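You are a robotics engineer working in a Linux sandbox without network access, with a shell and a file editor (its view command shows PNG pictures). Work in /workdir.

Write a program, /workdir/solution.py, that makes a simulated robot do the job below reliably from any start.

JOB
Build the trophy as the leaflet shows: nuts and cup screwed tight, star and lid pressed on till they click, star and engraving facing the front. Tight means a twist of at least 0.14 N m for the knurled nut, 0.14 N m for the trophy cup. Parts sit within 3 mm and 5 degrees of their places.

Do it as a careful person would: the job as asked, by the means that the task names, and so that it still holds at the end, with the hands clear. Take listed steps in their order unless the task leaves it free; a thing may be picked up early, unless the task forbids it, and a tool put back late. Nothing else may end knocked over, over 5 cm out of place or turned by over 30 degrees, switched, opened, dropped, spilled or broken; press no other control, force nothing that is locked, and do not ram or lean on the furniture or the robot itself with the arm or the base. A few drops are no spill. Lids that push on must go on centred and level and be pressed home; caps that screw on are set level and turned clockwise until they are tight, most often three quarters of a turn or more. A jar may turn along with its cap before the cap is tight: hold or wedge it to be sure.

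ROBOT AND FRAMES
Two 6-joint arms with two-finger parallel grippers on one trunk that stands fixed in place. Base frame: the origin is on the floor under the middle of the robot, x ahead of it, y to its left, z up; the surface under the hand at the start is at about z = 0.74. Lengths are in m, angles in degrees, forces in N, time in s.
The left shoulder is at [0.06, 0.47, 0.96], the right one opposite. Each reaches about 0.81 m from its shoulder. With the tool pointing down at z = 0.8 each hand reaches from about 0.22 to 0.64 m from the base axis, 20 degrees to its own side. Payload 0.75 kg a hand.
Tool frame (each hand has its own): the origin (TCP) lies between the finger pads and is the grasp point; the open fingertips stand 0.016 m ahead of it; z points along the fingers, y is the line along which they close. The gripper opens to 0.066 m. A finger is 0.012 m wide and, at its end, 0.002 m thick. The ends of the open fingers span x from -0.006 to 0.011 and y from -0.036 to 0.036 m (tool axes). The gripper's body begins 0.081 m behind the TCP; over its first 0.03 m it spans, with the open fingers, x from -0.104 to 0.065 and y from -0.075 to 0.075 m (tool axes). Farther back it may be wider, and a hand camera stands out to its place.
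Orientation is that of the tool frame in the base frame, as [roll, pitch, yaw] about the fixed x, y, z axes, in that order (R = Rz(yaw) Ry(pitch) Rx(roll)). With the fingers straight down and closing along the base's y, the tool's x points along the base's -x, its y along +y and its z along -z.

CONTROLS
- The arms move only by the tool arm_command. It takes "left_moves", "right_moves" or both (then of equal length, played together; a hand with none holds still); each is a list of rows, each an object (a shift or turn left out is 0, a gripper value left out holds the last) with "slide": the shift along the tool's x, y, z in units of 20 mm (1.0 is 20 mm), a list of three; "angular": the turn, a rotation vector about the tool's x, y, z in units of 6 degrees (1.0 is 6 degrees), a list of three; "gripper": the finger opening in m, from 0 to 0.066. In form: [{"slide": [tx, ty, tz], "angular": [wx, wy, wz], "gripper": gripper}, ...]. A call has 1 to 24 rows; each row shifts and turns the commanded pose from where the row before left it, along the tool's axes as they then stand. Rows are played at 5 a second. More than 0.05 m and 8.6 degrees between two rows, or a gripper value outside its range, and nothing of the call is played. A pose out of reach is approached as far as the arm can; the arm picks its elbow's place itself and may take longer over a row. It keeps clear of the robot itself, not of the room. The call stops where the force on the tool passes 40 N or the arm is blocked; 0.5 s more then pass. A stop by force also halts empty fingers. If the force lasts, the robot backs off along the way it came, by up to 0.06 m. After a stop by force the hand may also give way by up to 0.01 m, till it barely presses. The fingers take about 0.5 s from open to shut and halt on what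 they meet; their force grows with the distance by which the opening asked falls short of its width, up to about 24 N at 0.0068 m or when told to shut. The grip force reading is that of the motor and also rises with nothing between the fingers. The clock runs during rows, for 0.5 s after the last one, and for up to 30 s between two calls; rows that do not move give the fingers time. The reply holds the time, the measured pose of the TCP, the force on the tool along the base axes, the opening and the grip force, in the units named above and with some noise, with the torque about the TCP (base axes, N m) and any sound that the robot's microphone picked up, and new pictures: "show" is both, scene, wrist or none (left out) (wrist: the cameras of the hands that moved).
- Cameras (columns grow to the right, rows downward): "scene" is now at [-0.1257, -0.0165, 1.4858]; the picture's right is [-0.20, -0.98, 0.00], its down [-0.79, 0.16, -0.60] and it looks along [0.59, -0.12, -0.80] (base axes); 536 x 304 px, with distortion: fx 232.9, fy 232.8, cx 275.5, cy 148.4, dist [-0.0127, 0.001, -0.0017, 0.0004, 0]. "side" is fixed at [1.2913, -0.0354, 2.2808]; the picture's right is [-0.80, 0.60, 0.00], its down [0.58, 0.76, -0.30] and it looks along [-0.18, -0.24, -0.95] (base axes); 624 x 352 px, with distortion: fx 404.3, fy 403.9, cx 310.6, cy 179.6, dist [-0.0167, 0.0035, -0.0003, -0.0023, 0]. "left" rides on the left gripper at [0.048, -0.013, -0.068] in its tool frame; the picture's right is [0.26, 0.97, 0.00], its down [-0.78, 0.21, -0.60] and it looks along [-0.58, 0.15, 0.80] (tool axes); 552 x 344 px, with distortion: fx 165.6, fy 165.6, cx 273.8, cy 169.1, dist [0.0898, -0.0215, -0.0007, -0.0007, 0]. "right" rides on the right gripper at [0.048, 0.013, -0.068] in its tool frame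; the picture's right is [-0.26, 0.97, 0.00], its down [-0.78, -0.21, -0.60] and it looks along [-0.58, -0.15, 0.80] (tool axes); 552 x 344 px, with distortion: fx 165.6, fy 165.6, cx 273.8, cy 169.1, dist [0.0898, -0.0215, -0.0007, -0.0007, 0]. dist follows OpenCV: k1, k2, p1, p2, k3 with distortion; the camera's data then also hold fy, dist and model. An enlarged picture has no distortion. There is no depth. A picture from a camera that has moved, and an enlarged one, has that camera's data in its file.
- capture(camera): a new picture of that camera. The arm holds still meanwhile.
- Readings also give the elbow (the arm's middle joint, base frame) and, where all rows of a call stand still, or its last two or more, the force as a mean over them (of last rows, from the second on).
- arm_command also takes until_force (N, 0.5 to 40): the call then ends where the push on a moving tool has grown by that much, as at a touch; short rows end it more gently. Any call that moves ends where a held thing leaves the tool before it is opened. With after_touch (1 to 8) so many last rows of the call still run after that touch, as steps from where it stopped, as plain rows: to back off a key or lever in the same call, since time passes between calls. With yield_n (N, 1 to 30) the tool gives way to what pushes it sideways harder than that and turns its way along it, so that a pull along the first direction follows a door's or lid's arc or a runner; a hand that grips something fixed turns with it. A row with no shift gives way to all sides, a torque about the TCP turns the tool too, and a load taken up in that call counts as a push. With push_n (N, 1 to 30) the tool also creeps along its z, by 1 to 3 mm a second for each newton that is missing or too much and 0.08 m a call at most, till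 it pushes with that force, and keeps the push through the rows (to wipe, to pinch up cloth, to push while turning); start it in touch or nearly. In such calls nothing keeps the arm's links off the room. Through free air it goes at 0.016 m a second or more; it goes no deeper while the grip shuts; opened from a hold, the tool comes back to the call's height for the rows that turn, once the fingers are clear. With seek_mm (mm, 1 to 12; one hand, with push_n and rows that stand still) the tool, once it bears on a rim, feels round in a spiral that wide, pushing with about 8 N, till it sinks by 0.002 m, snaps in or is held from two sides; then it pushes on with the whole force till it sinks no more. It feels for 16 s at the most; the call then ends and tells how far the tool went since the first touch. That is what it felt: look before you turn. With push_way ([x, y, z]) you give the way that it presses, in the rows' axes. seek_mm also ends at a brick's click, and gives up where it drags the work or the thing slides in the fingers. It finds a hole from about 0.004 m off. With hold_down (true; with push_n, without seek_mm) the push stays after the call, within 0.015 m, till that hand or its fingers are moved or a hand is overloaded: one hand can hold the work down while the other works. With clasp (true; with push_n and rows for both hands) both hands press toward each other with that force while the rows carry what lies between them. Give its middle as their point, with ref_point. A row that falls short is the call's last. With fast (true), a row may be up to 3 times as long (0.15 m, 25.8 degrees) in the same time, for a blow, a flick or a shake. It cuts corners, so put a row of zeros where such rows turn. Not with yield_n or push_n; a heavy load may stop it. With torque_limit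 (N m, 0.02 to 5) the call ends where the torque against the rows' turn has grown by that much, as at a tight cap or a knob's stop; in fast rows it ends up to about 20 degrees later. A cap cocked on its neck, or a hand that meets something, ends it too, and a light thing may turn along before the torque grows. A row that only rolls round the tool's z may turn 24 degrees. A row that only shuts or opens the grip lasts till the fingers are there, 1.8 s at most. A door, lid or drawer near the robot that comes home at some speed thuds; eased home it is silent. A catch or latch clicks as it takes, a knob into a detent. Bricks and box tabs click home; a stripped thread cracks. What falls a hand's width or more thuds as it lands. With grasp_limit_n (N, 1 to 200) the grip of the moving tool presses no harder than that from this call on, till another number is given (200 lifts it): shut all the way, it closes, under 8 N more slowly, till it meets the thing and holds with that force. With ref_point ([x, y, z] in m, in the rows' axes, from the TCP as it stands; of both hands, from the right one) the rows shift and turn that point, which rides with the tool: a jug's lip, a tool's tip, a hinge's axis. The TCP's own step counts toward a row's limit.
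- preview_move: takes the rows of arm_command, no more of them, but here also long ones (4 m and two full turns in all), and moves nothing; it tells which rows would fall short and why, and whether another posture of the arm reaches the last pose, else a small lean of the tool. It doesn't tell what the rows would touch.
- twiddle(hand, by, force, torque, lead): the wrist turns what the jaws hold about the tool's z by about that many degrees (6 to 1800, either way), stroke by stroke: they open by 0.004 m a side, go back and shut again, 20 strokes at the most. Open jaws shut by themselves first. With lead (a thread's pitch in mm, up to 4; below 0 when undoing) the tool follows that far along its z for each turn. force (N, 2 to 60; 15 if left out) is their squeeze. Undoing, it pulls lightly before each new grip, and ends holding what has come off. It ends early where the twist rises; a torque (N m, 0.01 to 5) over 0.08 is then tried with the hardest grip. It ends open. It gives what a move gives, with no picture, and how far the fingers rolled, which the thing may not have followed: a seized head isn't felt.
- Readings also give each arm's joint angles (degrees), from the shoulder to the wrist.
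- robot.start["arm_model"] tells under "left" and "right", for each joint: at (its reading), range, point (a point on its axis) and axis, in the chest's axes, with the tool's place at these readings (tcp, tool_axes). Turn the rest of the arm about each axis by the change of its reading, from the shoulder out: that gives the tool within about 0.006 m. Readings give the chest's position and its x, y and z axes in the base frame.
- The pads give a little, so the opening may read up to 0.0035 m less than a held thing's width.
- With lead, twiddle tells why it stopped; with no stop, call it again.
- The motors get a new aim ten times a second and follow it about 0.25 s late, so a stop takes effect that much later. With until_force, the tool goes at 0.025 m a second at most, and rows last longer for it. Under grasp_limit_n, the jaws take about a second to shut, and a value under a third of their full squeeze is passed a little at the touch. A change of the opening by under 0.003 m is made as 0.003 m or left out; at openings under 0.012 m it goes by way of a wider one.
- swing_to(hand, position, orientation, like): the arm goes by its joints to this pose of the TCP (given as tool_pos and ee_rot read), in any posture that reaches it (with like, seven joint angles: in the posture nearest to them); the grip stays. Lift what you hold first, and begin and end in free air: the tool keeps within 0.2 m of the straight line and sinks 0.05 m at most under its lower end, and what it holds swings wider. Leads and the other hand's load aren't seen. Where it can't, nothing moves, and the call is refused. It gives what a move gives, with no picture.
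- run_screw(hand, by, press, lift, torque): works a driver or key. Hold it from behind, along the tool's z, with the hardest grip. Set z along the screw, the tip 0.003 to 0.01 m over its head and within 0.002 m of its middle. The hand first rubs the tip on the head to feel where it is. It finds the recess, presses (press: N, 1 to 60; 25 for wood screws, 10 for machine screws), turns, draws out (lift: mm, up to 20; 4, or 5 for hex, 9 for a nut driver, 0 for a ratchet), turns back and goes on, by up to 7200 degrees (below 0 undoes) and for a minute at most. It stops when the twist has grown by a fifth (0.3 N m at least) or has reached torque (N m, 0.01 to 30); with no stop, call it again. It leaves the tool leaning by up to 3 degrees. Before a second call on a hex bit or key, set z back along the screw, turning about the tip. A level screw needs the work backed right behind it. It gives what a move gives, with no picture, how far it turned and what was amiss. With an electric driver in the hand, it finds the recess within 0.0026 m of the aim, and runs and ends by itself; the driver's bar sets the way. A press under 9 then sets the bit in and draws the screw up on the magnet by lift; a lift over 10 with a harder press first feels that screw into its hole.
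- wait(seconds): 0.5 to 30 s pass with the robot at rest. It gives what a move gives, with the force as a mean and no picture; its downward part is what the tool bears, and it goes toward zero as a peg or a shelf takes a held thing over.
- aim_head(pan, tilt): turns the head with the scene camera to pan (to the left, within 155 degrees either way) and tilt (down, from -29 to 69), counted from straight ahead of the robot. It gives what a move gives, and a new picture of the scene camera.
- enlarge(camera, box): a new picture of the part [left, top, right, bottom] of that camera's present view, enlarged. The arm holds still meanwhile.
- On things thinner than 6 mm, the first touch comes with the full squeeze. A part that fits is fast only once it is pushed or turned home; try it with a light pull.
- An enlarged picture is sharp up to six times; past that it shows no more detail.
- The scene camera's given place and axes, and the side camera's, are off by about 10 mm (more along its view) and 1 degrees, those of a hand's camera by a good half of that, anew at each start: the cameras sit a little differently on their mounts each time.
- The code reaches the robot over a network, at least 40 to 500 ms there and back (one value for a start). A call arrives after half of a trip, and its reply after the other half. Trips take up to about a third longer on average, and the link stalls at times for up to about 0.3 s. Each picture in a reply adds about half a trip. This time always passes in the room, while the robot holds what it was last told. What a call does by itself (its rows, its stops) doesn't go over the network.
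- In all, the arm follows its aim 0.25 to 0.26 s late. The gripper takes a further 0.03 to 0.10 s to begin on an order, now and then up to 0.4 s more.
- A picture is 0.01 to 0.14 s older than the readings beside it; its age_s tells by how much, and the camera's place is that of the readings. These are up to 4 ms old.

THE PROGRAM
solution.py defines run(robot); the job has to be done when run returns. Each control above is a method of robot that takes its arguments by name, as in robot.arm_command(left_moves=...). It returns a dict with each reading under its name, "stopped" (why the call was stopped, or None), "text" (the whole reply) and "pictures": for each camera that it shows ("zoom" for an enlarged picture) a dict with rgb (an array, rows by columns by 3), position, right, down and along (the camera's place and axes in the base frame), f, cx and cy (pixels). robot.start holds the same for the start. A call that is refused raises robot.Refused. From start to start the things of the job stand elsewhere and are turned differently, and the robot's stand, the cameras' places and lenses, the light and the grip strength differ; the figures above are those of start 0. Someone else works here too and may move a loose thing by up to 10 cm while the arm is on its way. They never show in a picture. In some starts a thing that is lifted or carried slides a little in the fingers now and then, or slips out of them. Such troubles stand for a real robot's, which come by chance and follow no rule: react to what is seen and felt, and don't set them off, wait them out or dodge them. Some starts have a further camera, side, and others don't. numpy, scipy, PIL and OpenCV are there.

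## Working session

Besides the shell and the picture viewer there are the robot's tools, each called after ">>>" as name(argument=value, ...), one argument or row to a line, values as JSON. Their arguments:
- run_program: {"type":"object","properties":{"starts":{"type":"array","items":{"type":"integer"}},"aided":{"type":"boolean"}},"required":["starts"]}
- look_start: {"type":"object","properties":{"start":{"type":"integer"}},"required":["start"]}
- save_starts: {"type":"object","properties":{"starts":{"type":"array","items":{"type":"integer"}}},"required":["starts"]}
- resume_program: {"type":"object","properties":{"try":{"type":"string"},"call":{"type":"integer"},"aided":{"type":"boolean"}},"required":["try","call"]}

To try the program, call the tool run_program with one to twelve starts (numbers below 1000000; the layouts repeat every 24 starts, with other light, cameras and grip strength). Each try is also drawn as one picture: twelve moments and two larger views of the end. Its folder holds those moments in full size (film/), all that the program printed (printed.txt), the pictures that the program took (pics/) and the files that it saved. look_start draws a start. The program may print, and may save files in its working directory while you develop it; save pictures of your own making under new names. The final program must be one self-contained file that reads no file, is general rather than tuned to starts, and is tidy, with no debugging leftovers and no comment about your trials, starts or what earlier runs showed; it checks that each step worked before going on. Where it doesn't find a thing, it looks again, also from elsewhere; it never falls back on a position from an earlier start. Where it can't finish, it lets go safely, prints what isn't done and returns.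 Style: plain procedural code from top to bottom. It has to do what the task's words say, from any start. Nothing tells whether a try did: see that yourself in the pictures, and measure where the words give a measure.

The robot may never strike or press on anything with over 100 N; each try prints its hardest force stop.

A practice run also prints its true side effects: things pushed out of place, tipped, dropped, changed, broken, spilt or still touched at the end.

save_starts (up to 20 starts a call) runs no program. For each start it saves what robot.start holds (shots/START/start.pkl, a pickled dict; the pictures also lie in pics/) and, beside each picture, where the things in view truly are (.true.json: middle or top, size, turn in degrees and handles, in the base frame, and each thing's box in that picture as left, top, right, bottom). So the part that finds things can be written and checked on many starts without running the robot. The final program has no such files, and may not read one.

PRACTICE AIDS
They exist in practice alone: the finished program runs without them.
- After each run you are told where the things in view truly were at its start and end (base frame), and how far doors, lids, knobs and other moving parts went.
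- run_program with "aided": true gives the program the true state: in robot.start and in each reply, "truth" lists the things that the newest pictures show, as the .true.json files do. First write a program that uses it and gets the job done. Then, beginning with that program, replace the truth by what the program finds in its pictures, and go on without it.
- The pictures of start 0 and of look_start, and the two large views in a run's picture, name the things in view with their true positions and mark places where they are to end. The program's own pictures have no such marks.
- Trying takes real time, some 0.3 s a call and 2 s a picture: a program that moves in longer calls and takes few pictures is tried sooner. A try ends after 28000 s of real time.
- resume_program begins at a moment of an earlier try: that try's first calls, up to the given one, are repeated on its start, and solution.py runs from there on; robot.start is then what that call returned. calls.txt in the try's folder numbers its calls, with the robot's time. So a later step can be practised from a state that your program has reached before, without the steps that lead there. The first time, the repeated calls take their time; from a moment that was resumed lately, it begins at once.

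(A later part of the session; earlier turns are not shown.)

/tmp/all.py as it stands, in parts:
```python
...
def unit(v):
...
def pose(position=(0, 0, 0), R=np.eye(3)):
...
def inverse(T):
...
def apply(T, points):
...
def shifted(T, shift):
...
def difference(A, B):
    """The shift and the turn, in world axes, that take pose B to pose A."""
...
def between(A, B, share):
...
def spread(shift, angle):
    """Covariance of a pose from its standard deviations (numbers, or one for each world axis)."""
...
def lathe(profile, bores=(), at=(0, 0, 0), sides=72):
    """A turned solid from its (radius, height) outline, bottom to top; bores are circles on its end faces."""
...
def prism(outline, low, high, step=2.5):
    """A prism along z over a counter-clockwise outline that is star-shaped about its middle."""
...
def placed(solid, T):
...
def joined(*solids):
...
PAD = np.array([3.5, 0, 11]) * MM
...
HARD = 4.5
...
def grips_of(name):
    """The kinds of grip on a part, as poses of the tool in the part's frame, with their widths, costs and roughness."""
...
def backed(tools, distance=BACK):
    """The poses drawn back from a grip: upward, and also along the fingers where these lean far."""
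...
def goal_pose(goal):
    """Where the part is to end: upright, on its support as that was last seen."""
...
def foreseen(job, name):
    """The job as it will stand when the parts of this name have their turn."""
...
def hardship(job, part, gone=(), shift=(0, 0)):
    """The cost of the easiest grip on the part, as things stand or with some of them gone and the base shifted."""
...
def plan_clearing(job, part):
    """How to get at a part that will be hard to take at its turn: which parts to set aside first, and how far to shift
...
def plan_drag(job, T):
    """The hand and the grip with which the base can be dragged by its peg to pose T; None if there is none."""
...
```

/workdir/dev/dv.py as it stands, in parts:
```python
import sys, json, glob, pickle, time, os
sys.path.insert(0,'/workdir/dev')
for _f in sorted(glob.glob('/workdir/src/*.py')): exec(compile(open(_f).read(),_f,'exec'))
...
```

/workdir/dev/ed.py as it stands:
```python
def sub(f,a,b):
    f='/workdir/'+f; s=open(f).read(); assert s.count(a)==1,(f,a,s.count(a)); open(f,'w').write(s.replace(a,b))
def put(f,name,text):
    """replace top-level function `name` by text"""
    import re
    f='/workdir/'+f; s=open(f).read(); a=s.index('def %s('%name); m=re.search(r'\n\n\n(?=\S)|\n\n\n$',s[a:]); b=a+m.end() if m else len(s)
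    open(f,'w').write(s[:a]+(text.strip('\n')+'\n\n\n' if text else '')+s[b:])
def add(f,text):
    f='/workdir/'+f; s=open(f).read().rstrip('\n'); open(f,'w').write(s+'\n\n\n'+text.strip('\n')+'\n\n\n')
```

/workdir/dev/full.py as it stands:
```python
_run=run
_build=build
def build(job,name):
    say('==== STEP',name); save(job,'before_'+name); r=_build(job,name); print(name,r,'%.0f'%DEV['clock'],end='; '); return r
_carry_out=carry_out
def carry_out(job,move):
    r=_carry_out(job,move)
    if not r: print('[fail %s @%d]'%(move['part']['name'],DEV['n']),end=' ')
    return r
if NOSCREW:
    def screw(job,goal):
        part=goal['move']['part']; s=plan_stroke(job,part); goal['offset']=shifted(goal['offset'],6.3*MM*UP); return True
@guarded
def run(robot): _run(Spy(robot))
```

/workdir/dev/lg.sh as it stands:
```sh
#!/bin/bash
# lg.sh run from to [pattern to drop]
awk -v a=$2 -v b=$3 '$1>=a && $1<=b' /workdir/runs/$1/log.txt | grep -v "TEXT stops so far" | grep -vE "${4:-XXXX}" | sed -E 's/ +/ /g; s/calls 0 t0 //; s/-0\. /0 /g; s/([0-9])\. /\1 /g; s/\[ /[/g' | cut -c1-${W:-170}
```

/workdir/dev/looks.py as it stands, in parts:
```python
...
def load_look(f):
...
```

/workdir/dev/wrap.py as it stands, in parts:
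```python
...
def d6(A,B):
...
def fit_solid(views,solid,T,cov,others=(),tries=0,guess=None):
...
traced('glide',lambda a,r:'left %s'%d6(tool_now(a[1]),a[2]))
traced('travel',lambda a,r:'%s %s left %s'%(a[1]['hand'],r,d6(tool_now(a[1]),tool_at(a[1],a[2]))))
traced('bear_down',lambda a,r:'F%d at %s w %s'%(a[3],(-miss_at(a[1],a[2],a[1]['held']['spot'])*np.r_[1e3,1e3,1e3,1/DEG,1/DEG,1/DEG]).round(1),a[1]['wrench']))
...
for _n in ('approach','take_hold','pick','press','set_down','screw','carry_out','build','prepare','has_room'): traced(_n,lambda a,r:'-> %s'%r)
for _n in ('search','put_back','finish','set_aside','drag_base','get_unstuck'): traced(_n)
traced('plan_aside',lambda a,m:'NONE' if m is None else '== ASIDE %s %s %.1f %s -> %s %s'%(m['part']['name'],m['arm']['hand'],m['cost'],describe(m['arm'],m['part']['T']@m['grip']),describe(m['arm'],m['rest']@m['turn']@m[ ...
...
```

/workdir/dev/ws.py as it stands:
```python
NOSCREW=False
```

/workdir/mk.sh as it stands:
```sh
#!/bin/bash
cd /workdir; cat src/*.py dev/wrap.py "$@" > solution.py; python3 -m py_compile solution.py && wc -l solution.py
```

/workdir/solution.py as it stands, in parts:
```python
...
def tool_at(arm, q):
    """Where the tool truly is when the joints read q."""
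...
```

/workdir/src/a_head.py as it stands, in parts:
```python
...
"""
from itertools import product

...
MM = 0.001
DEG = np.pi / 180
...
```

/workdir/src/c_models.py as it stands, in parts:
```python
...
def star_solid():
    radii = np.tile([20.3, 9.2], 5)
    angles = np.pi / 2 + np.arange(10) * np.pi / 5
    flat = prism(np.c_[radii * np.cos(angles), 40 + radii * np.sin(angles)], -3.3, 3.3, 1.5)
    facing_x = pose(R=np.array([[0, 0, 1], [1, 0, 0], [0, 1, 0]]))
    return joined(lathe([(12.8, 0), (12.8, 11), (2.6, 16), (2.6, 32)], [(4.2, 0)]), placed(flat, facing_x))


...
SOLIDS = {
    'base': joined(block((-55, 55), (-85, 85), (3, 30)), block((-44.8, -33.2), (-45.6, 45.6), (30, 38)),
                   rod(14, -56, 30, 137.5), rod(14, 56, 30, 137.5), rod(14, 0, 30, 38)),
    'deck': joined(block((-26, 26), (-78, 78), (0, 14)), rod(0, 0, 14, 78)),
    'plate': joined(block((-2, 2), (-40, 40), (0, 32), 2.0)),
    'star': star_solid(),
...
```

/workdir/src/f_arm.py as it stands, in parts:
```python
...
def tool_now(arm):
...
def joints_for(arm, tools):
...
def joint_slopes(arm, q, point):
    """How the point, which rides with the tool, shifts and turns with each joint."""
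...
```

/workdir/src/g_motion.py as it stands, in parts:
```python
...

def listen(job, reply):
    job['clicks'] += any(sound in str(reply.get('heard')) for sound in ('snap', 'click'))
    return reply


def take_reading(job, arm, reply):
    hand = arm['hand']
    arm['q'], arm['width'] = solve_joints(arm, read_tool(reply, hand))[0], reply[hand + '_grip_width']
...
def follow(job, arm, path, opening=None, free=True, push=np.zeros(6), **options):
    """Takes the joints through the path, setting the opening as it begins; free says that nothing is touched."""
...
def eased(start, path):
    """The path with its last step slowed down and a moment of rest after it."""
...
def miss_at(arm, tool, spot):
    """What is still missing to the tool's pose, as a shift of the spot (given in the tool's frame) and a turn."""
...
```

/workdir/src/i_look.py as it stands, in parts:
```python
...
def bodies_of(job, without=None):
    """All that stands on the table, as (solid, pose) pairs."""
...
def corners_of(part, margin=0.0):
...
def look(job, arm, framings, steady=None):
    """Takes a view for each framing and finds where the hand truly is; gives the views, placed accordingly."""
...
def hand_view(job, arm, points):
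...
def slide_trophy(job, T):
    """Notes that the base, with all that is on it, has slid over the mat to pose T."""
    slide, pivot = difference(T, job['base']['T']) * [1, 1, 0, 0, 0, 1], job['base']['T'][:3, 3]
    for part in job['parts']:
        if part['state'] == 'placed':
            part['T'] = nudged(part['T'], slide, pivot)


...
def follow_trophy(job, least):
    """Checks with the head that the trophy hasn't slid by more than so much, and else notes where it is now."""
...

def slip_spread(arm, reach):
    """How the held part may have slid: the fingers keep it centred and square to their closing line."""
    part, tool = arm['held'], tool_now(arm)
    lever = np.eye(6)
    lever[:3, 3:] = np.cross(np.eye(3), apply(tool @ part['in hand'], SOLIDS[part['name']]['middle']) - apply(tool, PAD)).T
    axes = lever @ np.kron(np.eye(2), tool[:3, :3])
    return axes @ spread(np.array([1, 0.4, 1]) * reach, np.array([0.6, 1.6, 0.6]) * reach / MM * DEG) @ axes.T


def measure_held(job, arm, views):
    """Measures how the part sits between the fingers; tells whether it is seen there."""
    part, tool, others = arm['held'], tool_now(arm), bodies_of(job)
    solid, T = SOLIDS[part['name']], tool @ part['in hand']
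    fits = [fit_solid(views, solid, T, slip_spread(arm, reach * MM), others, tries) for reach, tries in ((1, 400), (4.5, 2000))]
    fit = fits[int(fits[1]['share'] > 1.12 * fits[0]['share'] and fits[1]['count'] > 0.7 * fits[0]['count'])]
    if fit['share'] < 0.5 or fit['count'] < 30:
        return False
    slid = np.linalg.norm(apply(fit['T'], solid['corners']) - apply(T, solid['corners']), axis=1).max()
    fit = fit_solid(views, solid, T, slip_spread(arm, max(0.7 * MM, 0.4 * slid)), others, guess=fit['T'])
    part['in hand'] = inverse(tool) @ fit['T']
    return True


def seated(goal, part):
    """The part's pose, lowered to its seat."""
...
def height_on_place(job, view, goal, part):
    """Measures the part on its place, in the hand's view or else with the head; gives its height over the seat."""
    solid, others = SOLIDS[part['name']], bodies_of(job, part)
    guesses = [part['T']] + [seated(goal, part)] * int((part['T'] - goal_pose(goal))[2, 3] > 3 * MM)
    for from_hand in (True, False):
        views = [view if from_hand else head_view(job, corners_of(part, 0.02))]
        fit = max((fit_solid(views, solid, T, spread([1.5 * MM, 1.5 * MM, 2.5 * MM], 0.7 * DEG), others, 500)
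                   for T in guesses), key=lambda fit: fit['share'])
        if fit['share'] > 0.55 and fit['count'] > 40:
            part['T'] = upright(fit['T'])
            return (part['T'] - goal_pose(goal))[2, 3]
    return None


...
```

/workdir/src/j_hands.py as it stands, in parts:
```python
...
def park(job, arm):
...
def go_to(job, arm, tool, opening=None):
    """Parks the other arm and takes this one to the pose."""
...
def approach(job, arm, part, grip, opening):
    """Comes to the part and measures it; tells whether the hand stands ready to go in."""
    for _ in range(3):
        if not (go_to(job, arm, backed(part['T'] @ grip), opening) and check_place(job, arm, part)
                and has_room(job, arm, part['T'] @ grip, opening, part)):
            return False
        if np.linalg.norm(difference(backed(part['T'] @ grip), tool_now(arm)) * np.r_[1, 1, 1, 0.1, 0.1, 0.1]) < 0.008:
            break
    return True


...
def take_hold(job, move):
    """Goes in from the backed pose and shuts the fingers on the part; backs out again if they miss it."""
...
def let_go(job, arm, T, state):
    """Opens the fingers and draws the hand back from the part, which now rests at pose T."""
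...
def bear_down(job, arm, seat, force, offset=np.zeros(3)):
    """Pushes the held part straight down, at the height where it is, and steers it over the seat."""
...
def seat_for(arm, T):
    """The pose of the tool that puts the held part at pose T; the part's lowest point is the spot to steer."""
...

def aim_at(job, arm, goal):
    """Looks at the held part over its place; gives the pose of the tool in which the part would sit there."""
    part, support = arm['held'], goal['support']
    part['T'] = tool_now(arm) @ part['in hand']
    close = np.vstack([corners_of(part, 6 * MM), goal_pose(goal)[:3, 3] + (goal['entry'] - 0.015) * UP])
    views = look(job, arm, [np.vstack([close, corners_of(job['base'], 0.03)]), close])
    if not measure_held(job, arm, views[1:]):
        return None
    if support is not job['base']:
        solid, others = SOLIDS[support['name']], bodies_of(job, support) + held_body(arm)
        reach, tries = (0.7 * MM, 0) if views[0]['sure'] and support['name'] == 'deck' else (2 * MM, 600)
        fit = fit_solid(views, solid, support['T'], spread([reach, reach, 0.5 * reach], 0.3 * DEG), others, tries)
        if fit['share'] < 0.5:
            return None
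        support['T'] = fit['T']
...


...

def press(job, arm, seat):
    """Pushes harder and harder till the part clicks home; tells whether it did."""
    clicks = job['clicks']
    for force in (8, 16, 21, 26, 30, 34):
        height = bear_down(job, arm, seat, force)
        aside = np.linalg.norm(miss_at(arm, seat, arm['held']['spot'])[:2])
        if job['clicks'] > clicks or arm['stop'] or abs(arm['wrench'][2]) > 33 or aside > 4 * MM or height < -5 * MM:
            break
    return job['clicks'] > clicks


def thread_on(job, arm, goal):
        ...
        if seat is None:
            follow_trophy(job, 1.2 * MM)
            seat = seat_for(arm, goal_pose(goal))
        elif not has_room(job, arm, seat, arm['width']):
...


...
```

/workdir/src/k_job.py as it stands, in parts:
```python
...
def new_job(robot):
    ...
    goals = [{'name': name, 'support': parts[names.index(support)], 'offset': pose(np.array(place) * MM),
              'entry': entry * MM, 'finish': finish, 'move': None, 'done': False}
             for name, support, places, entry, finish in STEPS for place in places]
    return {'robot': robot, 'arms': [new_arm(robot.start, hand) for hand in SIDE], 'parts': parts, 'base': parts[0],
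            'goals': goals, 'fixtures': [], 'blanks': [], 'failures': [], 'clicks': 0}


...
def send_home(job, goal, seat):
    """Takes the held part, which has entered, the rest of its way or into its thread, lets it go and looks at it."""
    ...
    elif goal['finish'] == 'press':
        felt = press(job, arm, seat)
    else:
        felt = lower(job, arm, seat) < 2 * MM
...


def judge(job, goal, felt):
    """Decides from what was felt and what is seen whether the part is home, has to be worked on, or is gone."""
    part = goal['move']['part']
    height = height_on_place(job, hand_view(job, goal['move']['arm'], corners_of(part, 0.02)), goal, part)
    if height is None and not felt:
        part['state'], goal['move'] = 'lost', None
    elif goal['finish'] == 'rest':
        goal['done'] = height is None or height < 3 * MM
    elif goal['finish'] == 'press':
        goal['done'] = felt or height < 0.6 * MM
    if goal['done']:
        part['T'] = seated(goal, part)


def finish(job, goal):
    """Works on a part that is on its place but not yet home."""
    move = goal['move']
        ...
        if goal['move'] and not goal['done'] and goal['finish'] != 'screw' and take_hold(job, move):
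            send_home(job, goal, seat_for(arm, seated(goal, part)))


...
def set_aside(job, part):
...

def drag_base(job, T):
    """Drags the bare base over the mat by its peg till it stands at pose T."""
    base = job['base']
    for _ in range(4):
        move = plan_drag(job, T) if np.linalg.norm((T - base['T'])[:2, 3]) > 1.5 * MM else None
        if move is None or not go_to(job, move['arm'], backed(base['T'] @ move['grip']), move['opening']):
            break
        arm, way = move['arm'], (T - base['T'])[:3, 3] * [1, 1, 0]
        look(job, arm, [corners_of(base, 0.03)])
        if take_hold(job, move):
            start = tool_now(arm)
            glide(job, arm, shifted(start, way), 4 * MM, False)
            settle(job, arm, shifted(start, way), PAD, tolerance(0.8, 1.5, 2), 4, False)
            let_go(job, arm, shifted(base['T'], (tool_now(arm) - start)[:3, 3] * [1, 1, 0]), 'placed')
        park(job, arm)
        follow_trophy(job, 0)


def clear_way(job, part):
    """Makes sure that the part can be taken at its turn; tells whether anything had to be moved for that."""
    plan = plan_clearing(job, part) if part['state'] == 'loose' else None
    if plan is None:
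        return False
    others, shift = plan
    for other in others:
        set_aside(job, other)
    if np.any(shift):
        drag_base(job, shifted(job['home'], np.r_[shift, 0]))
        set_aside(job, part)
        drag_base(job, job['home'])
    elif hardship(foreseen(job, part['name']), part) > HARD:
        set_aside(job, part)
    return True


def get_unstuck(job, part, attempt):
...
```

```bash
cd /workdir && cat > /tmp/e.py <<'E'
import sys; sys.path.insert(0,'/workdir/dev')
from ed import *
put('src/g_motion.py','listen','''
def listen(job, reply):
    """Notes whether a push fit was last heard to click home or to pop loose."""
    for sound in re.findall('snap|click|pop', str(reply.get('heard'))):
        job['latched'] = sound != 'pop'
    return reply
''')
sub('src/a_head.py','from itertools import product','import re\nfrom itertools import product')
sub('src/k_job.py',"'clicks': 0}","'latched': False}")
put('src/j_hands.py','press','''
def press(job, arm, seat):
    """Pushes harder and harder till the part clicks home."""
    for force in (8, 16, 21, 26, 30, 34):
        height = bear_down(job, arm, seat, force)
        aside = np.linalg.norm(miss_at(arm, seat, arm['held']['spot'])[:2])
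        if job['latched'] or arm['stop'] or abs(arm['wrench'][2]) > 33 or aside > 4 * MM or height < -5 * MM:
            break
    if job['latched'] and not arm['stop']:
        bear_down(job, arm, seat, min(force + 3, 31))
''')
put('src/i_look.py','slip_spread','''
def slip_spread(arm, reach):
    """How the held part may have slid: the fingers keep it centred and square to their closing line, but the star's
    round foot may roll between them."""
    part, tool = arm['held'], tool_now(arm)
    T, lever = tool @ part['in hand'], np.eye(6)
    lever[:3, 3:] = np.cross(np.eye(3), apply(T, SOLIDS[part['name']]['middle']) - apply(tool, PAD)).T
    axes, roll = lever @ np.kron(np.eye(2), tool[:3, :3]), np.r_[0, 0, 0, T[:3, 2]] * 5 * DEG * (part['name'] == 'star')
    slips = spread(np.array([1, 0.4, 1]) * reach, np.array([0.6, 1.6, 0.6]) * reach / MM * DEG)
    return axes @ slips @ axes.T + np.outer(roll, roll)
''')
sub('src/i_look.py',"""    fit = fit_solid(views, solid, T, slip_spread(arm, max(0.7 * MM, 0.4 * slid)), others, guess=fit['T'])
    part['in hand'] = inverse(tool) @ fit['T']
""","""    second = fit_solid(views, solid, T, slip_spread(arm, max(0.7 * MM, 0.4 * slid)), others, guess=fit['T'])
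    part['in hand'] = inverse(tool) @ (second['T'] if second['share'] > 0.85 * fit['share'] else fit['T'])
""")
sub('src/i_look.py',"""        fit = max((fit_solid(views, solid, T, spread([1.5 * MM, 1.5 * MM, 2.5 * MM], 0.7 * DEG), others, 500)
                   for T in guesses), key=lambda fit: fit['share'])
""","""        fit = max((fit_solid(views, solid, T, play, others, 500) for T in guesses), key=lambda fit: fit['share'])
""")
sub('src/i_look.py',"""    for from_hand in (True, False):
""","""    play = spread([1.5 * MM, 1.5 * MM, 2.5 * MM], np.array([0.7, 0.7, 5 if part['name'] == 'star' else 0.7]) * DEG)
    for from_hand in (True, False):
""")
sub('src/i_look.py',"T, play, others","T, doubt, others"); sub('src/i_look.py',"    play = spread","    doubt = spread")
sub('src/k_job.py',"""        felt = press(job, arm, seat)
""","""        measured = aim_at(job, arm, goal)
        seat = seat if measured is None else measured
        press(job, arm, seat)
""")
put('src/k_job.py','judge','''
def judge(job, goal, felt):
    """Decides from what was felt, heard and seen whether the part is home, has to be worked on, or is gone."""
    part, latched = goal['move']['part'], goal['finish'] == 'press' and job['latched']
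    height = height_on_place(job, hand_view(job, goal['move']['arm'], corners_of(part, 0.02)), goal, part)
    askew = abs(difference(part['T'], goal_pose(goal))[5]) if part['name'] == 'star' else 0
    goal['looks'] += 1
    if height is None and not felt and not latched:
        part['state'], goal['move'] = 'lost', None
    elif goal['finish'] == 'rest':
        goal['done'] = height is None or height < (4.5 if felt else 3) * MM
    elif goal['finish'] == 'press':
        goal['done'] = latched and (askew < 2.5 * DEG or goal['looks'] > 4)
    if goal['done']:
        part['T'] = seated(goal, part)
''')
sub('src/k_job.py',"'move': None, 'done': False}","'move': None, 'looks': 0, 'done': False}")
sub('src/k_job.py',"""            send_home(job, goal, seat_for(arm, seated(goal, part)))""","""            send_home(job, goal, seat_for(arm, seated(goal, part) if goal['finish'] == 'rest' else goal_pose(goal)))""")
sub('src/k_job.py',"""    follow_trophy(job, 1.2 * MM)
    seat = thread_on""","""    job['latched'] = False
    follow_trophy(job, 1.2 * MM)
    seat = thread_on""")
put('src/g_motion.py','glide','''
def glide(job, arm, tool, pace=8 * MM, free=True, opening=None, force=np.zeros(3)):
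    """Moves the tool along a straight line, ready to pull with this force."""
    start = tool_now(arm)
    count = int(np.linalg.norm(difference(tool, start) * np.r_[1, 1, 1, 0.15, 0.15, 0.15]) / pace) + 1
    path = [joints_for(arm, between(start, tool, share)) for share in np.linspace(0, 1, count + 1)[1:]]
    push = joint_slopes(arm, arm['q'], apply(start, PAD))[:3].T @ force
    return follow(job, arm, eased(arm['q'], path), opening, free, push)
''')
put('src/k_job.py','drag_base','''
def drag_base(job, T):
    """Drags the bare base over the mat by its peg till it stands at pose T."""
    base = job['base']
    for _ in range(3):
        move = plan_drag(job, T) if np.linalg.norm((T - base['T'])[:2, 3]) > 4 * MM else None
        if move is None or not go_to(job, move['arm'], backed(base['T'] @ move['grip']), move['opening']):
            break
        arm = move['arm']
        look(job, arm, [corners_of(base, 0.03)])
        if take_hold(job, move):
            start = tool_now(arm)
            haul(job, arm, shifted(start, (T - base['T'])[:3, 3] * [1, 1, 0]))
            let_go(job, arm, shifted(base['T'], (tool_now(arm) - start)[:3, 3] * [1, 1, 0]), 'placed')
        park(job, arm)
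        follow_trophy(job, 0)
''')
sub('src/j_hands.py',"def aim_at(",'''def haul(job, arm, tool):
    """Drags the gripped thing over the mat in short pulls, each as hard as the last one turned out to need."""
    start = tool_now(arm)
    way = (tool - start)[:3, 3]
    force, pulls = 10 * unit(way), int(np.linalg.norm(way) / 0.02) + 1
    for share in np.arange(1, pulls + 5).clip(0, pulls) / pulls:
        glide(job, arm, between(start, tool, share), 4 * MM, False, force=force)
        miss = miss_at(arm, between(start, tool, share), PAD)[:3] * [1, 1, 0]
        force = force + (0.4 * miss / MM).clip(-3, 3)
        if share == 1 and miss @ unit(way) < 2 * MM or np.linalg.norm(force) > 22:
            break


def aim_at(''')
put('src/k_job.py','clear_way','''
def clear_way(job, part):
    """Makes sure that the part can be taken at its turn; tells whether anything had to be moved for that."""
    plan = plan_clearing(job, part) if part['state'] == 'loose' else None
    if plan is None:
        return False
    others, shift = plan
    for other in others:
        set_aside(job, other)
    if np.any(shift):
        drag_base(job, shifted(job['home'], np.r_[shift, 0]))
        set_aside(job, part)
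        drag_base(job, job['home'])
    elif hardship(foreseen(job, part['name']), part) > HARD:
        set_aside(job, part)
    return True
''')
sub('src/k_job.py',"""        for part in job['parts']:
            clear_way(job, part)
""","""        for _ in range(3):
            failures = len(job['failures'])
            for part in job['parts']:
                clear_way(job, part)
            if len(job['failures']) == failures:
                break
""")
E
./py /tmp/e.py; cat > dev/t_star.py <<'E'
from looks import *
def star(h,r=20.3,ri=9.2,t=3.3):
    radii = np.tile([r, ri], 5); angles = np.pi / 2 + np.arange(10) * np.pi / 5
    flat = prism(np.c_[radii * np.cos(angles), h + radii * np.sin(angles)], -t, t, 1.5)
    return joined(lathe([(12.8, 0), (12.8, 11), (2.6, 16), (2.6, 32)], [(4.2, 0)]), placed(flat, pose(R=np.array([[0, 0, 1], [1, 0, 0], [0, 1, 0]]))))
V={'40':star(40),'40.5':star(40.5),'41':star(41),'40.3r20.7':star(40.3,20.7,9.5),'t3.6':star(40.3,20.5,9.4,3.6)}
for f in sorted(glob.glob('runs/031_start*/look_0[0-3]*.pkl')):
    job,arm,views,truth=load_look(f); p=[p for p in job['parts'] if p['name']=='star'][0]
    if not views[0]['sure'] or job['base']['state']!='placed': continue
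    tool=views[0]['T']@inverse(arm['mount']); T=tool@p['in hand'] if p['state']=='held' else p['T']
    if np.linalg.norm(T[:3,3]-apply(tool,PAD))>.065: continue
    out=[]
    for k,s in V.items():
        fit=fit_solid(views[-1:],s,T,spread([2*MM,2*MM,2.5*MM],np.array([2,2,5])*DEG),bodies_of(job,p),600); out.append('%.2f z%.1f y%.1f'%(fit['share'],fit['T'][2,3]*1e3,difference(fit['T'],job['base']['T'])[5]/DEG if T[2,2]>.9 else 0))
    print(f[9:],p['state'][:4],' | '.join(out))
for n in('tall column','short column'): print(len(grips_of(n)['costs']))
E
./py dev/t_star.py
```

```text
start1/look_0056.pkl loos 0.95 z14.9 y0.0 | 0.95 z14.0 y0.0 | 0.95 z14.3 y0.0 | 0.95 z14.7 y0.0 | 0.95 z14.2 y0.0
start1/look_0058.pkl loos 0.94 z14.2 y0.0 | 0.92 z14.8 y0.0 | 0.91 z14.0 y0.0 | 0.95 z13.7 y0.0 | 0.95 z13.9 y0.0
start1/look_0066.pkl held 0.89 z44.0 y0.0 | 0.87 z43.5 y0.0 | 0.85 z43.3 y0.0 | 0.90 z43.7 y0.0 | 0.90 z43.7 y0.0
start1/look_0077.pkl loos 0.93 z14.2 y0.0 | 0.92 z13.4 y0.0 | 0.90 z12.8 y0.0 | 0.93 z14.2 y0.0 | 0.93 z14.1 y0.0
start1/look_0079.pkl loos 0.91 z14.5 y0.0 | 0.90 z14.0 y0.0 | 0.91 z14.4 y0.0 | 0.92 z14.2 y0.0 | 0.91 z14.3 y0.0
start1/look_0092.pkl held 0.89 z52.6 y5.7 | 0.88 z52.2 y6.6 | 0.74 z51.0 y4.4 | 0.72 z51.3 y4.3 | 0.81 z51.1 y5.6
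start1/look_0106.pkl plac 0.86 z32.4 y5.3 | 0.87 z32.5 y5.3 | 0.87 z32.2 y5.4 | 0.88 z31.9 y4.9 | 0.87 z31.3 y5.2
start19/look_0133.pkl loos 0.92 z14.4 y0.0 | 0.91 z14.5 y0.0 | 0.90 z13.7 y0.0 | 0.93 z13.4 y0.0 | 0.92 z13.5 y0.0
start19/look_0135.pkl loos 0.91 z14.0 y0.0 | 0.90 z14.7 y0.0 | 0.89 z13.7 y0.0 | 0.93 z13.9 y0.0 | 0.92 z13.8 y0.0
start19/look_0152.pkl loos 0.92 z14.0 y0.0 | 0.91 z14.0 y0.0 | 0.92 z13.3 y0.0 | 0.91 z13.1 y0.0 | 0.91 z13.2 y0.0
start19/look_0159.pkl held 0.89 z44.6 y0.0 | 0.88 z45.1 y0.0 | 0.85 z44.5 y0.0 | 0.90 z44.1 y0.0 | 0.89 z44.3 y0.0
start19/look_0165.pkl loos 0.91 z15.8 y0.0 | 0.90 z16.7 y0.0 | 0.89 z15.3 y0.0 | 0.93 z13.3 y0.0 | 0.93 z13.4 y0.0
start19/look_0239.pkl loos 0.90 z14.5 y0.0 | 0.89 z14.5 y0.0 | 0.88 z14.6 y0.0 | 0.92 z12.8 y0.0 | 0.91 z13.0 y0.0
start19/look_0249.pkl held 0.92 z44.0 y0.0 | 0.90 z43.7 y0.0 | 0.88 z44.0 y0.0 | 0.91 z43.7 y0.0 | 0.92 z43.5 y0.0
start19/look_0255.pkl loos 0.92 z15.4 y0.0 | 0.90 z14.4 y0.0 | 0.90 z15.1 y0.0 | 0.93 z13.7 y0.0 | 0.92 z14.1 y0.0
start19/look_0258.pkl loos 0.94 z13.9 y0.0 | 0.92 z14.4 y0.0 | 0.93 z14.0 y0.0 | 0.95 z13.8 y0.0 | 0.95 z13.9 y0.0
start19/look_0268.pkl held 0.88 z56.3 y-3.2 | 0.89 z55.9 y-3.1 | 0.86 z55.4 y-3.2 | 0.90 z55.5 y-2.7 | 0.80 z55.0 y-0.8
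start19/look_0271.pkl held 0.88 z50.7 y-2.4 | 0.89 z50.3 y-2.4 | 0.85 z49.6 y-2.4 | 0.88 z49.8 y-1.4 | 0.82 z49.4 y-1.2
start19/look_0297.pkl plac 0.89 z31.7 y-2.4 | 0.89 z31.3 y-2.2 | 0.89 z29.6 y-3.6 | 0.90 z30.4 y-2.5 | 0.84 z30.8 y-3.3
136
68
```

```bash
cd /workdir && ./py - <<'E'
import sys; sys.path.insert(0,'/workdir/dev')
from ed import *
sub('src/c_models.py',"np.tile([20.3, 9.2], 5)","np.tile([20.6, 9.45], 5)")
sub('src/c_models.py',"40 + radii * np.sin(angles)], -3.3, 3.3, 1.5)","40.3 + radii * np.sin(angles)], -3.4, 3.4, 1.5)")
sub('dev/wrap.py',"'%s %s left %s'%(a[1]['hand'],r,d6(tool_now(a[1]),tool_at(a[1],a[2]))))","'%s %s left %s drift %s'%(a[1]['hand'],r,d6(tool_now(a[1]),tool_at(a[1],a[2])),(a[1]['drift']*1000).round(1)))")
sub('dev/wrap.py',"'drag_base','get_unstuck')","'drag_base','get_unstuck','haul')")
E
./py - <<'E'
import sys; sys.path.insert(0,'/workdir/dev')
from dv import *
g=grips_of('star'); print([(g['rough']==k).sum() for k in range(3)])
exec(open('/workdir/src_bak_4/c_models.py').read()); g=grips_of('star'); print([(g['rough']==k).sum() for k in range(3)])
E
grep -n "clicks" -r src dev/wrap.py dev/full.py; ./mk.sh dev/ws.py dev/full.py; python3 -m pyflakes solution.py 2>/dev/null | head
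```

```text
[np.int64(303), np.int64(53), np.int64(674)]
[np.int64(303), np.int64(53), np.int64(674)]
src/j_hands.py:202:    """Pushes harder and harder till the part clicks home."""
2380 solution.py
```

>>> run_program(
  starts=[1,11],
  aided=true,
)

```text
start 1: the program ran to its end; ended at 2111 s after 1434 calls; force stops 0; side effects: none; picture: runs/032_start1/film.png
truly, at the start (base frame, m): wide column foot middle [0.402, -0.003, 0.758], turned -108.0 degrees; tall column middle [0.373, 0.226, 0.775], turned -122.0 degrees; wide column foot middle [0.345, -0.092, 0.746], turned 49.0 degrees; tall column middle [0.356, -0.228, 0.775], turned 23.0 degrees; upper deck middle [0.64, 0.175, 0.799], turned -90.0 degrees; small riser middle [0.407, -0.461, 0.759], turned 154.0 degrees; short column middle [0.648, -0.117, 0.768], turned -69.0 degrees; flat collar middle [0.643, -0.529, 0.756], turned -30.0 degrees; engraved plate middle [0.545, 0.185, 0.768], turned -90.0 degrees; knurled nut middle [0.443, 0.104, 0.758], turned 93.0 degrees; knurled nut middle [0.45, -0.365, 0.758], turned -90.0 degrees; star ornament middle [0.519, 0.034, 0.761], turned -18.0 degrees; trophy cup middle [0.646, -0.347, 0.776], turned -109.0 degrees; trophy lid middle [0.645, -0.425, 0.771], turned -90.0 degrees; trophy base middle [0.51, -0.115, 0.821], turned -90.0 degrees; red job board middle [0.655, -0.115, 0.75], turned -90.0 degrees
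truly, at the end (base frame, m): wide column foot middle [0.529, -0.06, 0.788], turned -42.0 degrees; tall column middle [0.528, -0.061, 0.829], turned 153.0 degrees; wide column foot middle [0.521, -0.172, 0.788], turned 17.0 degrees; tall column middle [0.52, -0.172, 0.829], turned -84.0 degrees; upper deck middle [0.524, -0.116, 0.903], turned -94.0 degrees; small riser middle [0.523, -0.116, 0.885], turned 117.0 degrees; short column middle [0.523, -0.116, 0.908], turned 132.0 degrees; flat collar middle [0.523, -0.116, 0.928], turned 1.0 degrees; engraved plate middle [0.47, -0.112, 0.798], turned -94.0 degrees; knurled nut middle [0.528, -0.06, 0.884], turned -138.0 degrees; knurled nut middle [0.521, -0.172, 0.884], turned 28.0 degrees; star ornament middle [0.525, -0.116, 0.813], turned 86.0 degrees; trophy cup middle [0.524, -0.116, 0.971], turned 165.0 degrees; trophy lid middle [0.645, -0.425, 0.771], turned -90.0 degrees
star True 237; foot True 333; tall column True 440; plate True 479; deck True 527; nut True 939; riser True 995; short column True 1036; collar True 1078; [fail cup @627] [fail cup @685] [fail cup @753] [fail cup @818] [fail cup @881] [fail cup @941] [fail cup @1005] [fail cup @1071] [fail cup @1131] [fail cup @1197] [fail cup @1209] [fail cup @1267] [fail cup @1330] [fail cup @1394] cup False 2104; Not done: cup, lid

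start 11: the program ran to its end; ended at 1605 s after 776 calls; force stops 0; side effects: none; picture: runs/032_start11/film.png
truly, at the start (base frame, m): wide column foot middle [0.318, 0.087, 0.746], turned 115.0 degrees; tall column middle [0.41, 0.166, 0.787], turned 126.0 degrees; wide column foot middle [0.611, 0.036, 0.758], turned -91.0 degrees; tall column middle [0.372, -0.269, 0.775], turned 107.0 degrees; upper deck middle [0.64, 0.275, 0.799], turned -90.0 degrees; small riser middle [0.455, -0.398, 0.759], turned 133.0 degrees; short column middle [0.361, -0.099, 0.756], turned -17.0 degrees; flat collar middle [0.556, -0.412, 0.756], turned -115.0 degrees; engraved plate middle [0.545, 0.285, 0.768], turned -90.0 degrees; knurled nut middle [0.45, 0.235, 0.758], turned -90.0 degrees; knurled nut middle [0.431, -0.284, 0.758], turned 80.0 degrees; star ornament middle [0.638, 0.119, 0.761], turned 171.0 degrees; trophy cup middle [0.656, -0.229, 0.776], turned -123.0 degrees; trophy lid middle [0.645, -0.325, 0.771], turned -90.0 degrees; trophy base middle [0.51, -0.015, 0.821], turned -90.0 degrees; red job board middle [0.655, -0.015, 0.75], turned -90.0 degrees
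truly, at the end (base frame, m): wide column foot middle [0.529, -0.067, 0.788], turned 159.0 degrees; tall column middle [0.514, 0.045, 0.829], turned 60.0 degrees; wide column foot middle [0.514, 0.046, 0.788], turned 105.0 degrees; tall column middle [0.529, -0.067, 0.829], turned 25.0 degrees; upper deck middle [0.521, -0.01, 0.903], turned -83.0 degrees; small riser middle [0.52, -0.011, 0.885], turned -119.0 degrees; short column middle [0.521, -0.011, 0.908], turned 38.0 degrees; flat collar middle [0.522, -0.01, 0.928], turned -14.0 degrees; engraved plate middle [0.468, -0.017, 0.798], turned -83.0 degrees; knurled nut middle [0.515, 0.045, 0.884], turned 155.0 degrees; knurled nut middle [0.529, -0.066, 0.884], turned 10.0 degrees; star ornament middle [0.522, -0.01, 0.813], turned 96.0 degrees; trophy cup middle [0.521, -0.01, 0.965], turned 48.0 degrees; trophy lid middle [0.521, -0.01, 1.011], turned -23.0 degrees
star True 396; [fail foot @189] foot True 526; tall column True 631; plate True 663; deck True 701; nut True 1066; riser True 1112; short column True 1161; collar True 1204; cup True 1562; lid True 1598; The trophy is built.
```

View /workdir/runs/032_start11/film.png

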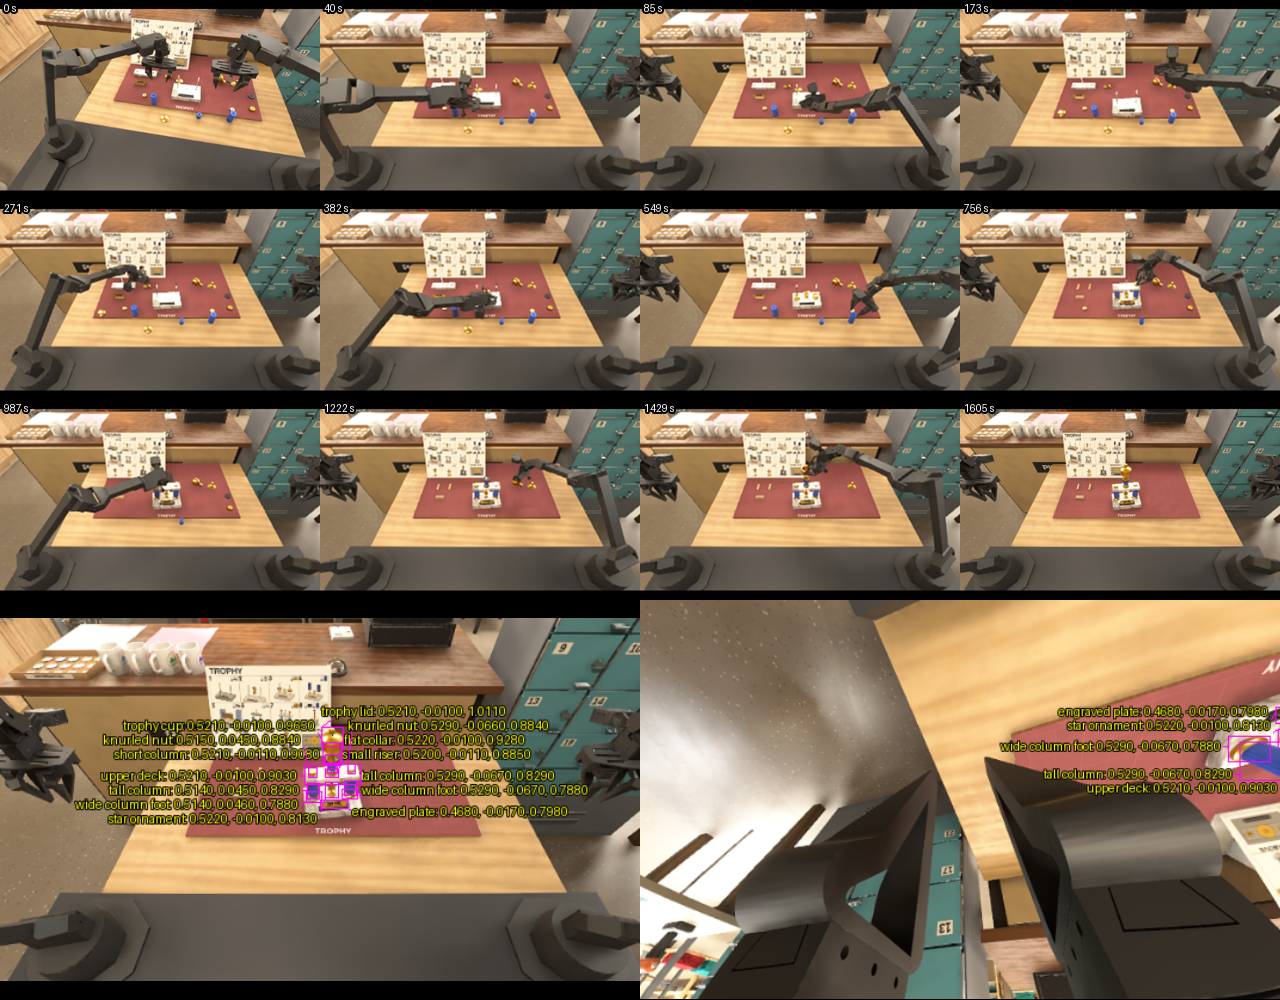

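```bash
cd /workdir; grep -h "==== STEP\| end$" runs/032_start1/log.txt runs/032_start11/log.txt | awk '{printf "%s:%s/%s ", $6,$1,$3} END{print ""}'; grep -E "SOUND|STOPPED" runs/032_start1/log.txt runs/032_start11/log.txt | cut -c1-120 | awk '{$1=$1};1' | head -40; W=150 dev/lg.sh 032_start1 550 700 "glide|set_grip|has_room|steer|settle|bear_down|TEXT|base_from_head|SOUND|pick|approach.*True|take_hold.*True|build" | head -70
```

```text
star:61/191 foot:131/447 tall:182/667 plate:231/860 deck:259/948 nut:293/1022 riser:481/2021 short:516/2085 collar:541/2145 cup:567/2212 :1434/4067 star:106/413 foot:176/754 tall:245/987 plate:292/1169 deck:314/1229 nut:336/1289 riser:493/2091 short:518/2168 collar:550/2242 cup:575/2334 lid:749/3243 :776/3325 
runs/032_start1/log.txt: 126 231 427 SOUND heard snap
runs/032_start1/log.txt: 367 702 1484 STOPPED stopped in row 16 (right hand): the torque grew by the amount asked; th
runs/032_start1/log.txt: 373 710 1504 STOPPED stopped in row 3 (right hand): the torque grew by the amount asked; the
runs/032_start1/log.txt: 470 924 1987 STOPPED stopped in row 6 (left hand): the torque grew by the amount asked; the
runs/032_start1/log.txt: 476 932 2008 STOPPED stopped in row 3 (left hand): the torque grew by the amount asked; the
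runs/032_start11/log.txt: 174 394 749 SOUND heard snap
runs/032_start11/log.txt: 399 865 1716 STOPPED stopped in row 6 (right hand): the torque grew by the amount asked; th
runs/032_start11/log.txt: 406 874 1744 STOPPED stopped in row 3 (right hand): the torque grew by the amount asked; th
runs/032_start11/log.txt: 480 1049 2063 STOPPED stopped in row 3 (left hand): the torque grew by the amount asked; the
runs/032_start11/log.txt: 488 1058 2077 STOPPED stopped in row 3 (left hand): the torque grew by the amount asked; the
runs/032_start11/log.txt: 736 1546 3200 STOPPED stopped in row 3 (right hand): the torque grew by the amount asked; th
runs/032_start11/log.txt: 744 1555 3228 STOPPED stopped in row 3 (right hand): the torque grew by the amount asked; th
runs/032_start11/log.txt: 769 1592 3302 SOUND heard snap
 550 1061 2181 travel calls 1 t7 right True left [0.8 1.6 4 0 -0.4 -0.1] drift [-1.3 0.2 0.2]
 552 1061 2183 reg sh0.87 n288 su5 corr [0.8 -0.2 0 0.1 -0.2 -0.1] sd [0.07 0.12 0.08] tries 100 t0.1
 552 1061 2183 fit measure_held collar sh0.93 n113 su1 moved [0 0 0.4 0.1 0.4 0 ] at [-128.8 0.7 206.3] tilt 0.3 t0.0
 552 1061 2183 fit measure_held collar sh0.93 n113 su0 moved [0 0 0.4 0.1 0.4 0.1] at [-128.8 0.7 206.3] tilt 0.3 t0.1
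 552 1061 2183 fit measure_held collar sh0.92 n113 su0 moved [0.1 0 0.4 0 0.1 0 ] at [-128.7 0.7 206.3] tilt 0.5 t0.0
 552 1061 2183 fit aim_at deck sh0.81 n162 su0 moved [0 0.3 -0.1 -0.1 0 0 ] at [-130.1 -0.6 111.9] tilt 0.5 t0.0
 559 1068 2195 enter calls 7 t12 True at [-0.4 -0.3 14 0.3 -0.2 -0.2]
 559 1068 2195 thread_on calls 10 t21 -> True
 563 1073 2204 lower calls 4 t9 at [-0.5 -0.5 0.3 0.1 0.2 -0.2]
 567 1078 2212 reg sh0.92 n221 su0 corr [-0.1 -0.2 -0.1 0 0.1 0 ] sd [0.05 0.11 0.1 ] tries 100 t0.1
 567 1078 2212 fit <genexpr> collar sh0.95 n131 su0 moved [-0.6 0.2 -0.2 0.2 -0.1 0 ] at [-130.3 -0.7 172 ] tilt 0.2 t0.0
 567 1078 2212 height_on_place collar 0.11 at [-0.6 0.3 0.1 0 0 0 ] TRUE [([0.523, -0.116, 0.928], 1.0, 0)]
 567 1078 2212 judge calls 1 t1 collar felt True done True
 567 1078 2212 carry_out calls 26 t62 -> True
 567 1078 2212 ==== STEP cup
 567 1078 2213 plan_move calls 0 t1 == cup right 3.8 h54 az43 ln10 q[12,58,48,5,64,-58] -> az16 ln88 q[49,25,110,-137,51,153] 
 568 1083 2218 travel calls 1 t4 right True left [-0.1 -0.4 1.4 -0.1 0 -0.2] drift [-0.5 -0.4 0.6]
 569 1083 2219 reg sh0.99 n80 su5 corr [-0.5 0.4 -0.6 0 -0.2 0 ] sd [0.1 0.09 0.11] tries 100 t0.0
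 569 1083 2219 fit locate cup sh0.92 n105 su1 moved [-2.7 1 -0.2 -0.7 -0.3 1.2] at [-21.5 -261.4 16.9] tilt 79.0 t0.0
 569 1083 2219 fit locate cup sh0.89 n108 su0 moved [0.1 0.2 0.1 0 0 0 ] at [-21.4 -261.1 15.9] tilt 78.0 t0.0
 577 1100 2242 travel calls 2 t13 right True left [1.1 1.5 2.6 0.3 -0.1 0.2] drift [-0.2 -0.2 0.6]
 579 1100 2245 reg sh0.00 n0 su0 corr [0 0 0 0 0 0.] sd [0.54 0.52 0.58] tries 100 t0.0
 579 1100 2245 reg sh0.00 n0 su0 corr [0 0 0 0 0 0.] sd [2.43 2.42 2.44] tries 353 t0.0
 579 1100 2245 fit measure_held cup sh0.83 n103 su3 moved [-1 -0.6 -1.1 -0.6 0.1 0 ] at [-131 -0.4 204.5] tilt 0.3 t0.0
 579 1100 2245 fit measure_held cup sh0.86 n100 su0 moved [-0.8 -0.7 -1.1 -1.1 -1 0.7] at [-130 -0.9 204.5] tilt 1.4 t0.1
 579 1100 2245 fit measure_held cup sh0.67 n99 su0 moved [-0.2 -0.1 -0.3 0 -0.1 0 ] at [-130 0.4 205.3] tilt 0.3 t0.0
 579 1100 2245 fit aim_at deck sh0.00 n0 su0 moved [0 0 0 0 0 0.] at [-130.1 -0.6 111.9] tilt 0.5 t0.0
 583 1102 2251 reg sh0.00 n0 su0 corr [0 0 0 0 0 0.] sd [0.54 0.52 0.58] tries 100 t0.0
 583 1102 2251 reg sh0.00 n0 su0 corr [0 0 0 0 0 0.] sd [2.43 2.42 2.44] tries 353 t0.0
 583 1102 2251 fit measure_held cup sh0.85 n101 su0 moved [0 -0.1 -0.1 -0.1 -0.5 0 ] at [-129.7 -1.4 204.2] tilt 0.6 t0.0
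 583 1102 2251 fit measure_held cup sh0.84 n101 su0 moved [0.1 0 -0.1 -0.1 -0.8 -0.7] at [-129.4 -1.4 204.2] tilt 0.9 t0.1
 583 1102 2251 fit measure_held cup sh0.85 n104 su0 moved [-0.1 0 -0.1 0 0 0 ] at [-130.1 -1.3 204.2] tilt 0.2 t0.0
 583 1102 2251 fit aim_at deck sh0.00 n0 su0 moved [0 0 0 0 0 0.] at [-130.1 -0.6 111.9] tilt 0.5 t0.0
 587 1105 2257 reg sh0.00 n0 su0 corr [0 0 0 0 0 0.] sd [0.54 0.52 0.57] tries 100 t0.0
 587 1105 2257 reg sh0.00 n0 su0 corr [0 0 0 0 0 0.] sd [2.43 2.42 2.44] tries 353 t0.0
 587 1105 2257 fit measure_held cup sh0.88 n100 su1 moved [0 -0.2 0 -0.5 -0.4 0 ] at [-129.6 -1.8 204.5] tilt 0.6 t0.0
 587 1105 2257 fit measure_held cup sh0.88 n98 su0 moved [0.3 -0.1 0 -0.5 -1.2 -0.4] at [-128.9 -1.8 204.5] tilt 1.2 t0.1
 587 1105 2257 fit measure_held cup sh0.84 n104 su0 moved [0 0 0 0 -0.1 0 ] at [-129.8 -1.3 204.5] tilt 0.0 t0.0
 587 1105 2257 fit aim_at deck sh0.00 n0 su0 moved [0 0 0 0 0 0.] at [-130.1 -0.6 111.9] tilt 0.5 t0.0
 591 1107 2263 reg sh0.00 n0 su0 corr [0 0 0 0 0 0.] sd [0.54 0.52 0.58] tries 100 t0.0
 591 1107 2264 reg sh0.00 n0 su0 corr [0 0 0 0 0 0.] sd [2.43 2.42 2.44] tries 353 t0.0
 591 1107 2264 fit measure_held cup sh0.85 n102 su0 moved [0 0 0 0 -0.1 0 ] at [-129.6 -2.1 207.4] tilt 0.4 t0.0
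 591 1107 2264 fit measure_held cup sh0.86 n98 su0 moved [0.3 -0.2 0.1 -0.5 -1.2 -0.5] at [-128.7 -2.6 207.5] tilt 1.6 t0.1
 591 1107 2264 fit measure_held cup sh0.85 n103 su0 moved [0 0 0 0 0 -0.] at [-129.7 -2.1 207.4] tilt 0.3 t0.0
 591 1107 2264 fit aim_at deck sh0.00 n0 su0 moved [0 0 0 0 0 0.] at [-130.1 -0.6 111.9] tilt 0.5 t0.0
 595 1109 2269 reg sh0.00 n0 su0 corr [0 0 0 0 0 0.] sd [0.54 0.52 0.57] tries 100 t0.0
 595 1109 2270 reg sh0.00 n0 su0 corr [0 0 0 0 0 0.] sd [2.43 2.42 2.44] tries 353 t0.0
 595 1109 2270 fit measure_held cup sh0.88 n102 su1 moved [0 -0.2 0 -0.5 -0.2 0 ] at [-130.8 -1.9 203.9] tilt 0.6 t0.0
 595 1109 2270 fit measure_held cup sh0.88 n98 su0 moved [0.2 -0.2 0 -0.5 -1 -0.4] at [-130.1 -2 203.9] tilt 1.1 t0.1
 595 1109 2270 fit measure_held cup sh0.83 n103 su0 moved [0 0 0 0 0 -0.] at [-130.9 -1.5 203.9] tilt 0.1 t0.0
 595 1109 2270 fit aim_at deck sh0.00 n0 su0 moved [0 0 0 0 0 0.] at [-130.1 -0.6 111.9] tilt 0.5 t0.0
 599 1111 2275 reg sh0.00 n0 su0 corr [0 0 0 0 0 0.] sd [0.54 0.52 0.57] tries 100 t0.0
 599 1111 2275 reg sh0.00 n0 su0 corr [0 0 0 0 0 0.] sd [2.43 2.42 2.44] tries 353 t0.0
 599 1111 2275 fit measure_held cup sh0.84 n99 su1 moved [0.2 -0.1 0 -0.4 -0.6 0 ] at [-130.8 -0.9 203.3] tilt 0.8 t0.0
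 599 1111 2275 fit measure_held cup sh0.81 n97 su0 moved [0.2 0 0 0 -0.6 -0.2] at [-130.8 -0.5 203.3] tilt 0.6 t0.1
 599 1111 2275 fit measure_held cup sh0.82 n102 su0 moved [0 0 0 0 0 -0.] at [-131.3 -0.6 203.3] tilt 0.3 t0.0
 599 1111 2275 fit aim_at deck sh0.00 n0 su0 moved [0 0 0 0 0 0.] at [-130.1 -0.6 111.9] tilt 0.5 t0.0
 603 1113 2281 reg sh0.00 n0 su0 corr [0 0 0 0 0 0.] sd [0.54 0.52 0.58] tries 100 t0.0
 603 1113 2281 reg sh0.00 n0 su0 corr [0 0 0 0 0 0.] sd [2.43 2.42 2.44] tries 353 t0.0
 603 1113 2281 fit measure_held cup sh0.86 n101 su1 moved [0.1 -0.2 0 -0.4 -0.6 0 ] at [-129.8 -2.3 206.2] tilt 0.8 t0.0
 603 1113 2281 fit measure_held cup sh0.86 n99 su0 moved [0.3 -0.2 0 -0.4 -1.1 -0.5] at [-129.4 -2.3 206.3] tilt 1.3 t0.1
 603 1113 2281 fit measure_held cup sh0.83 n103 su0 moved [0.1 0 0 0 -0.1 0 ] at [-130.2 -1.9 206.2] tilt 0.2 t0.0
 603 1113 2281 fit aim_at deck sh0.00 n0 su0 moved [0 0 0 0 0 0.] at [-130.1 -0.6 111.9] tilt 0.5 t0.0
 607 1115 2288 reg sh0.00 n0 su0 corr [0 0 0 0 0 0.] sd [0.54 0.52 0.58] tries 100 t0.0
 607 1115 2288 reg sh0.00 n0 su0 corr [0 0 0 0 0 0.] sd [2.43 2.42 2.44] tries 353 t0.0
 607 1115 2288 fit measure_held cup sh0.86 n99 su1 moved [0 -0.1 -0.1 -0.4 -0.4 -0.1] at [-130 -1.2 204.2] tilt 0.6 t0.0
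 607 1115 2288 fit measure_held cup sh0.88 n98 su0 moved [0.2 -0.1 -0.1 -0.4 -0.9 -0.5] at [-129.6 -1.2 204.2] tilt 1.1 t0.1
 607 1115 2288 fit measure_held cup sh0.83 n100 su0 moved [0 0 0 0 -0.1 0 ] at [-130.3 -0.8 204.3] tilt 0.4 t0.0
 607 1115 2288 fit aim_at deck sh0.00 n0 su0 moved [0 0 0 0 0 0.] at [-130.1 -0.6 111.9] tilt 0.5 t0.0
 609 1117 2291 thread_on calls 34 t61 -> False
```

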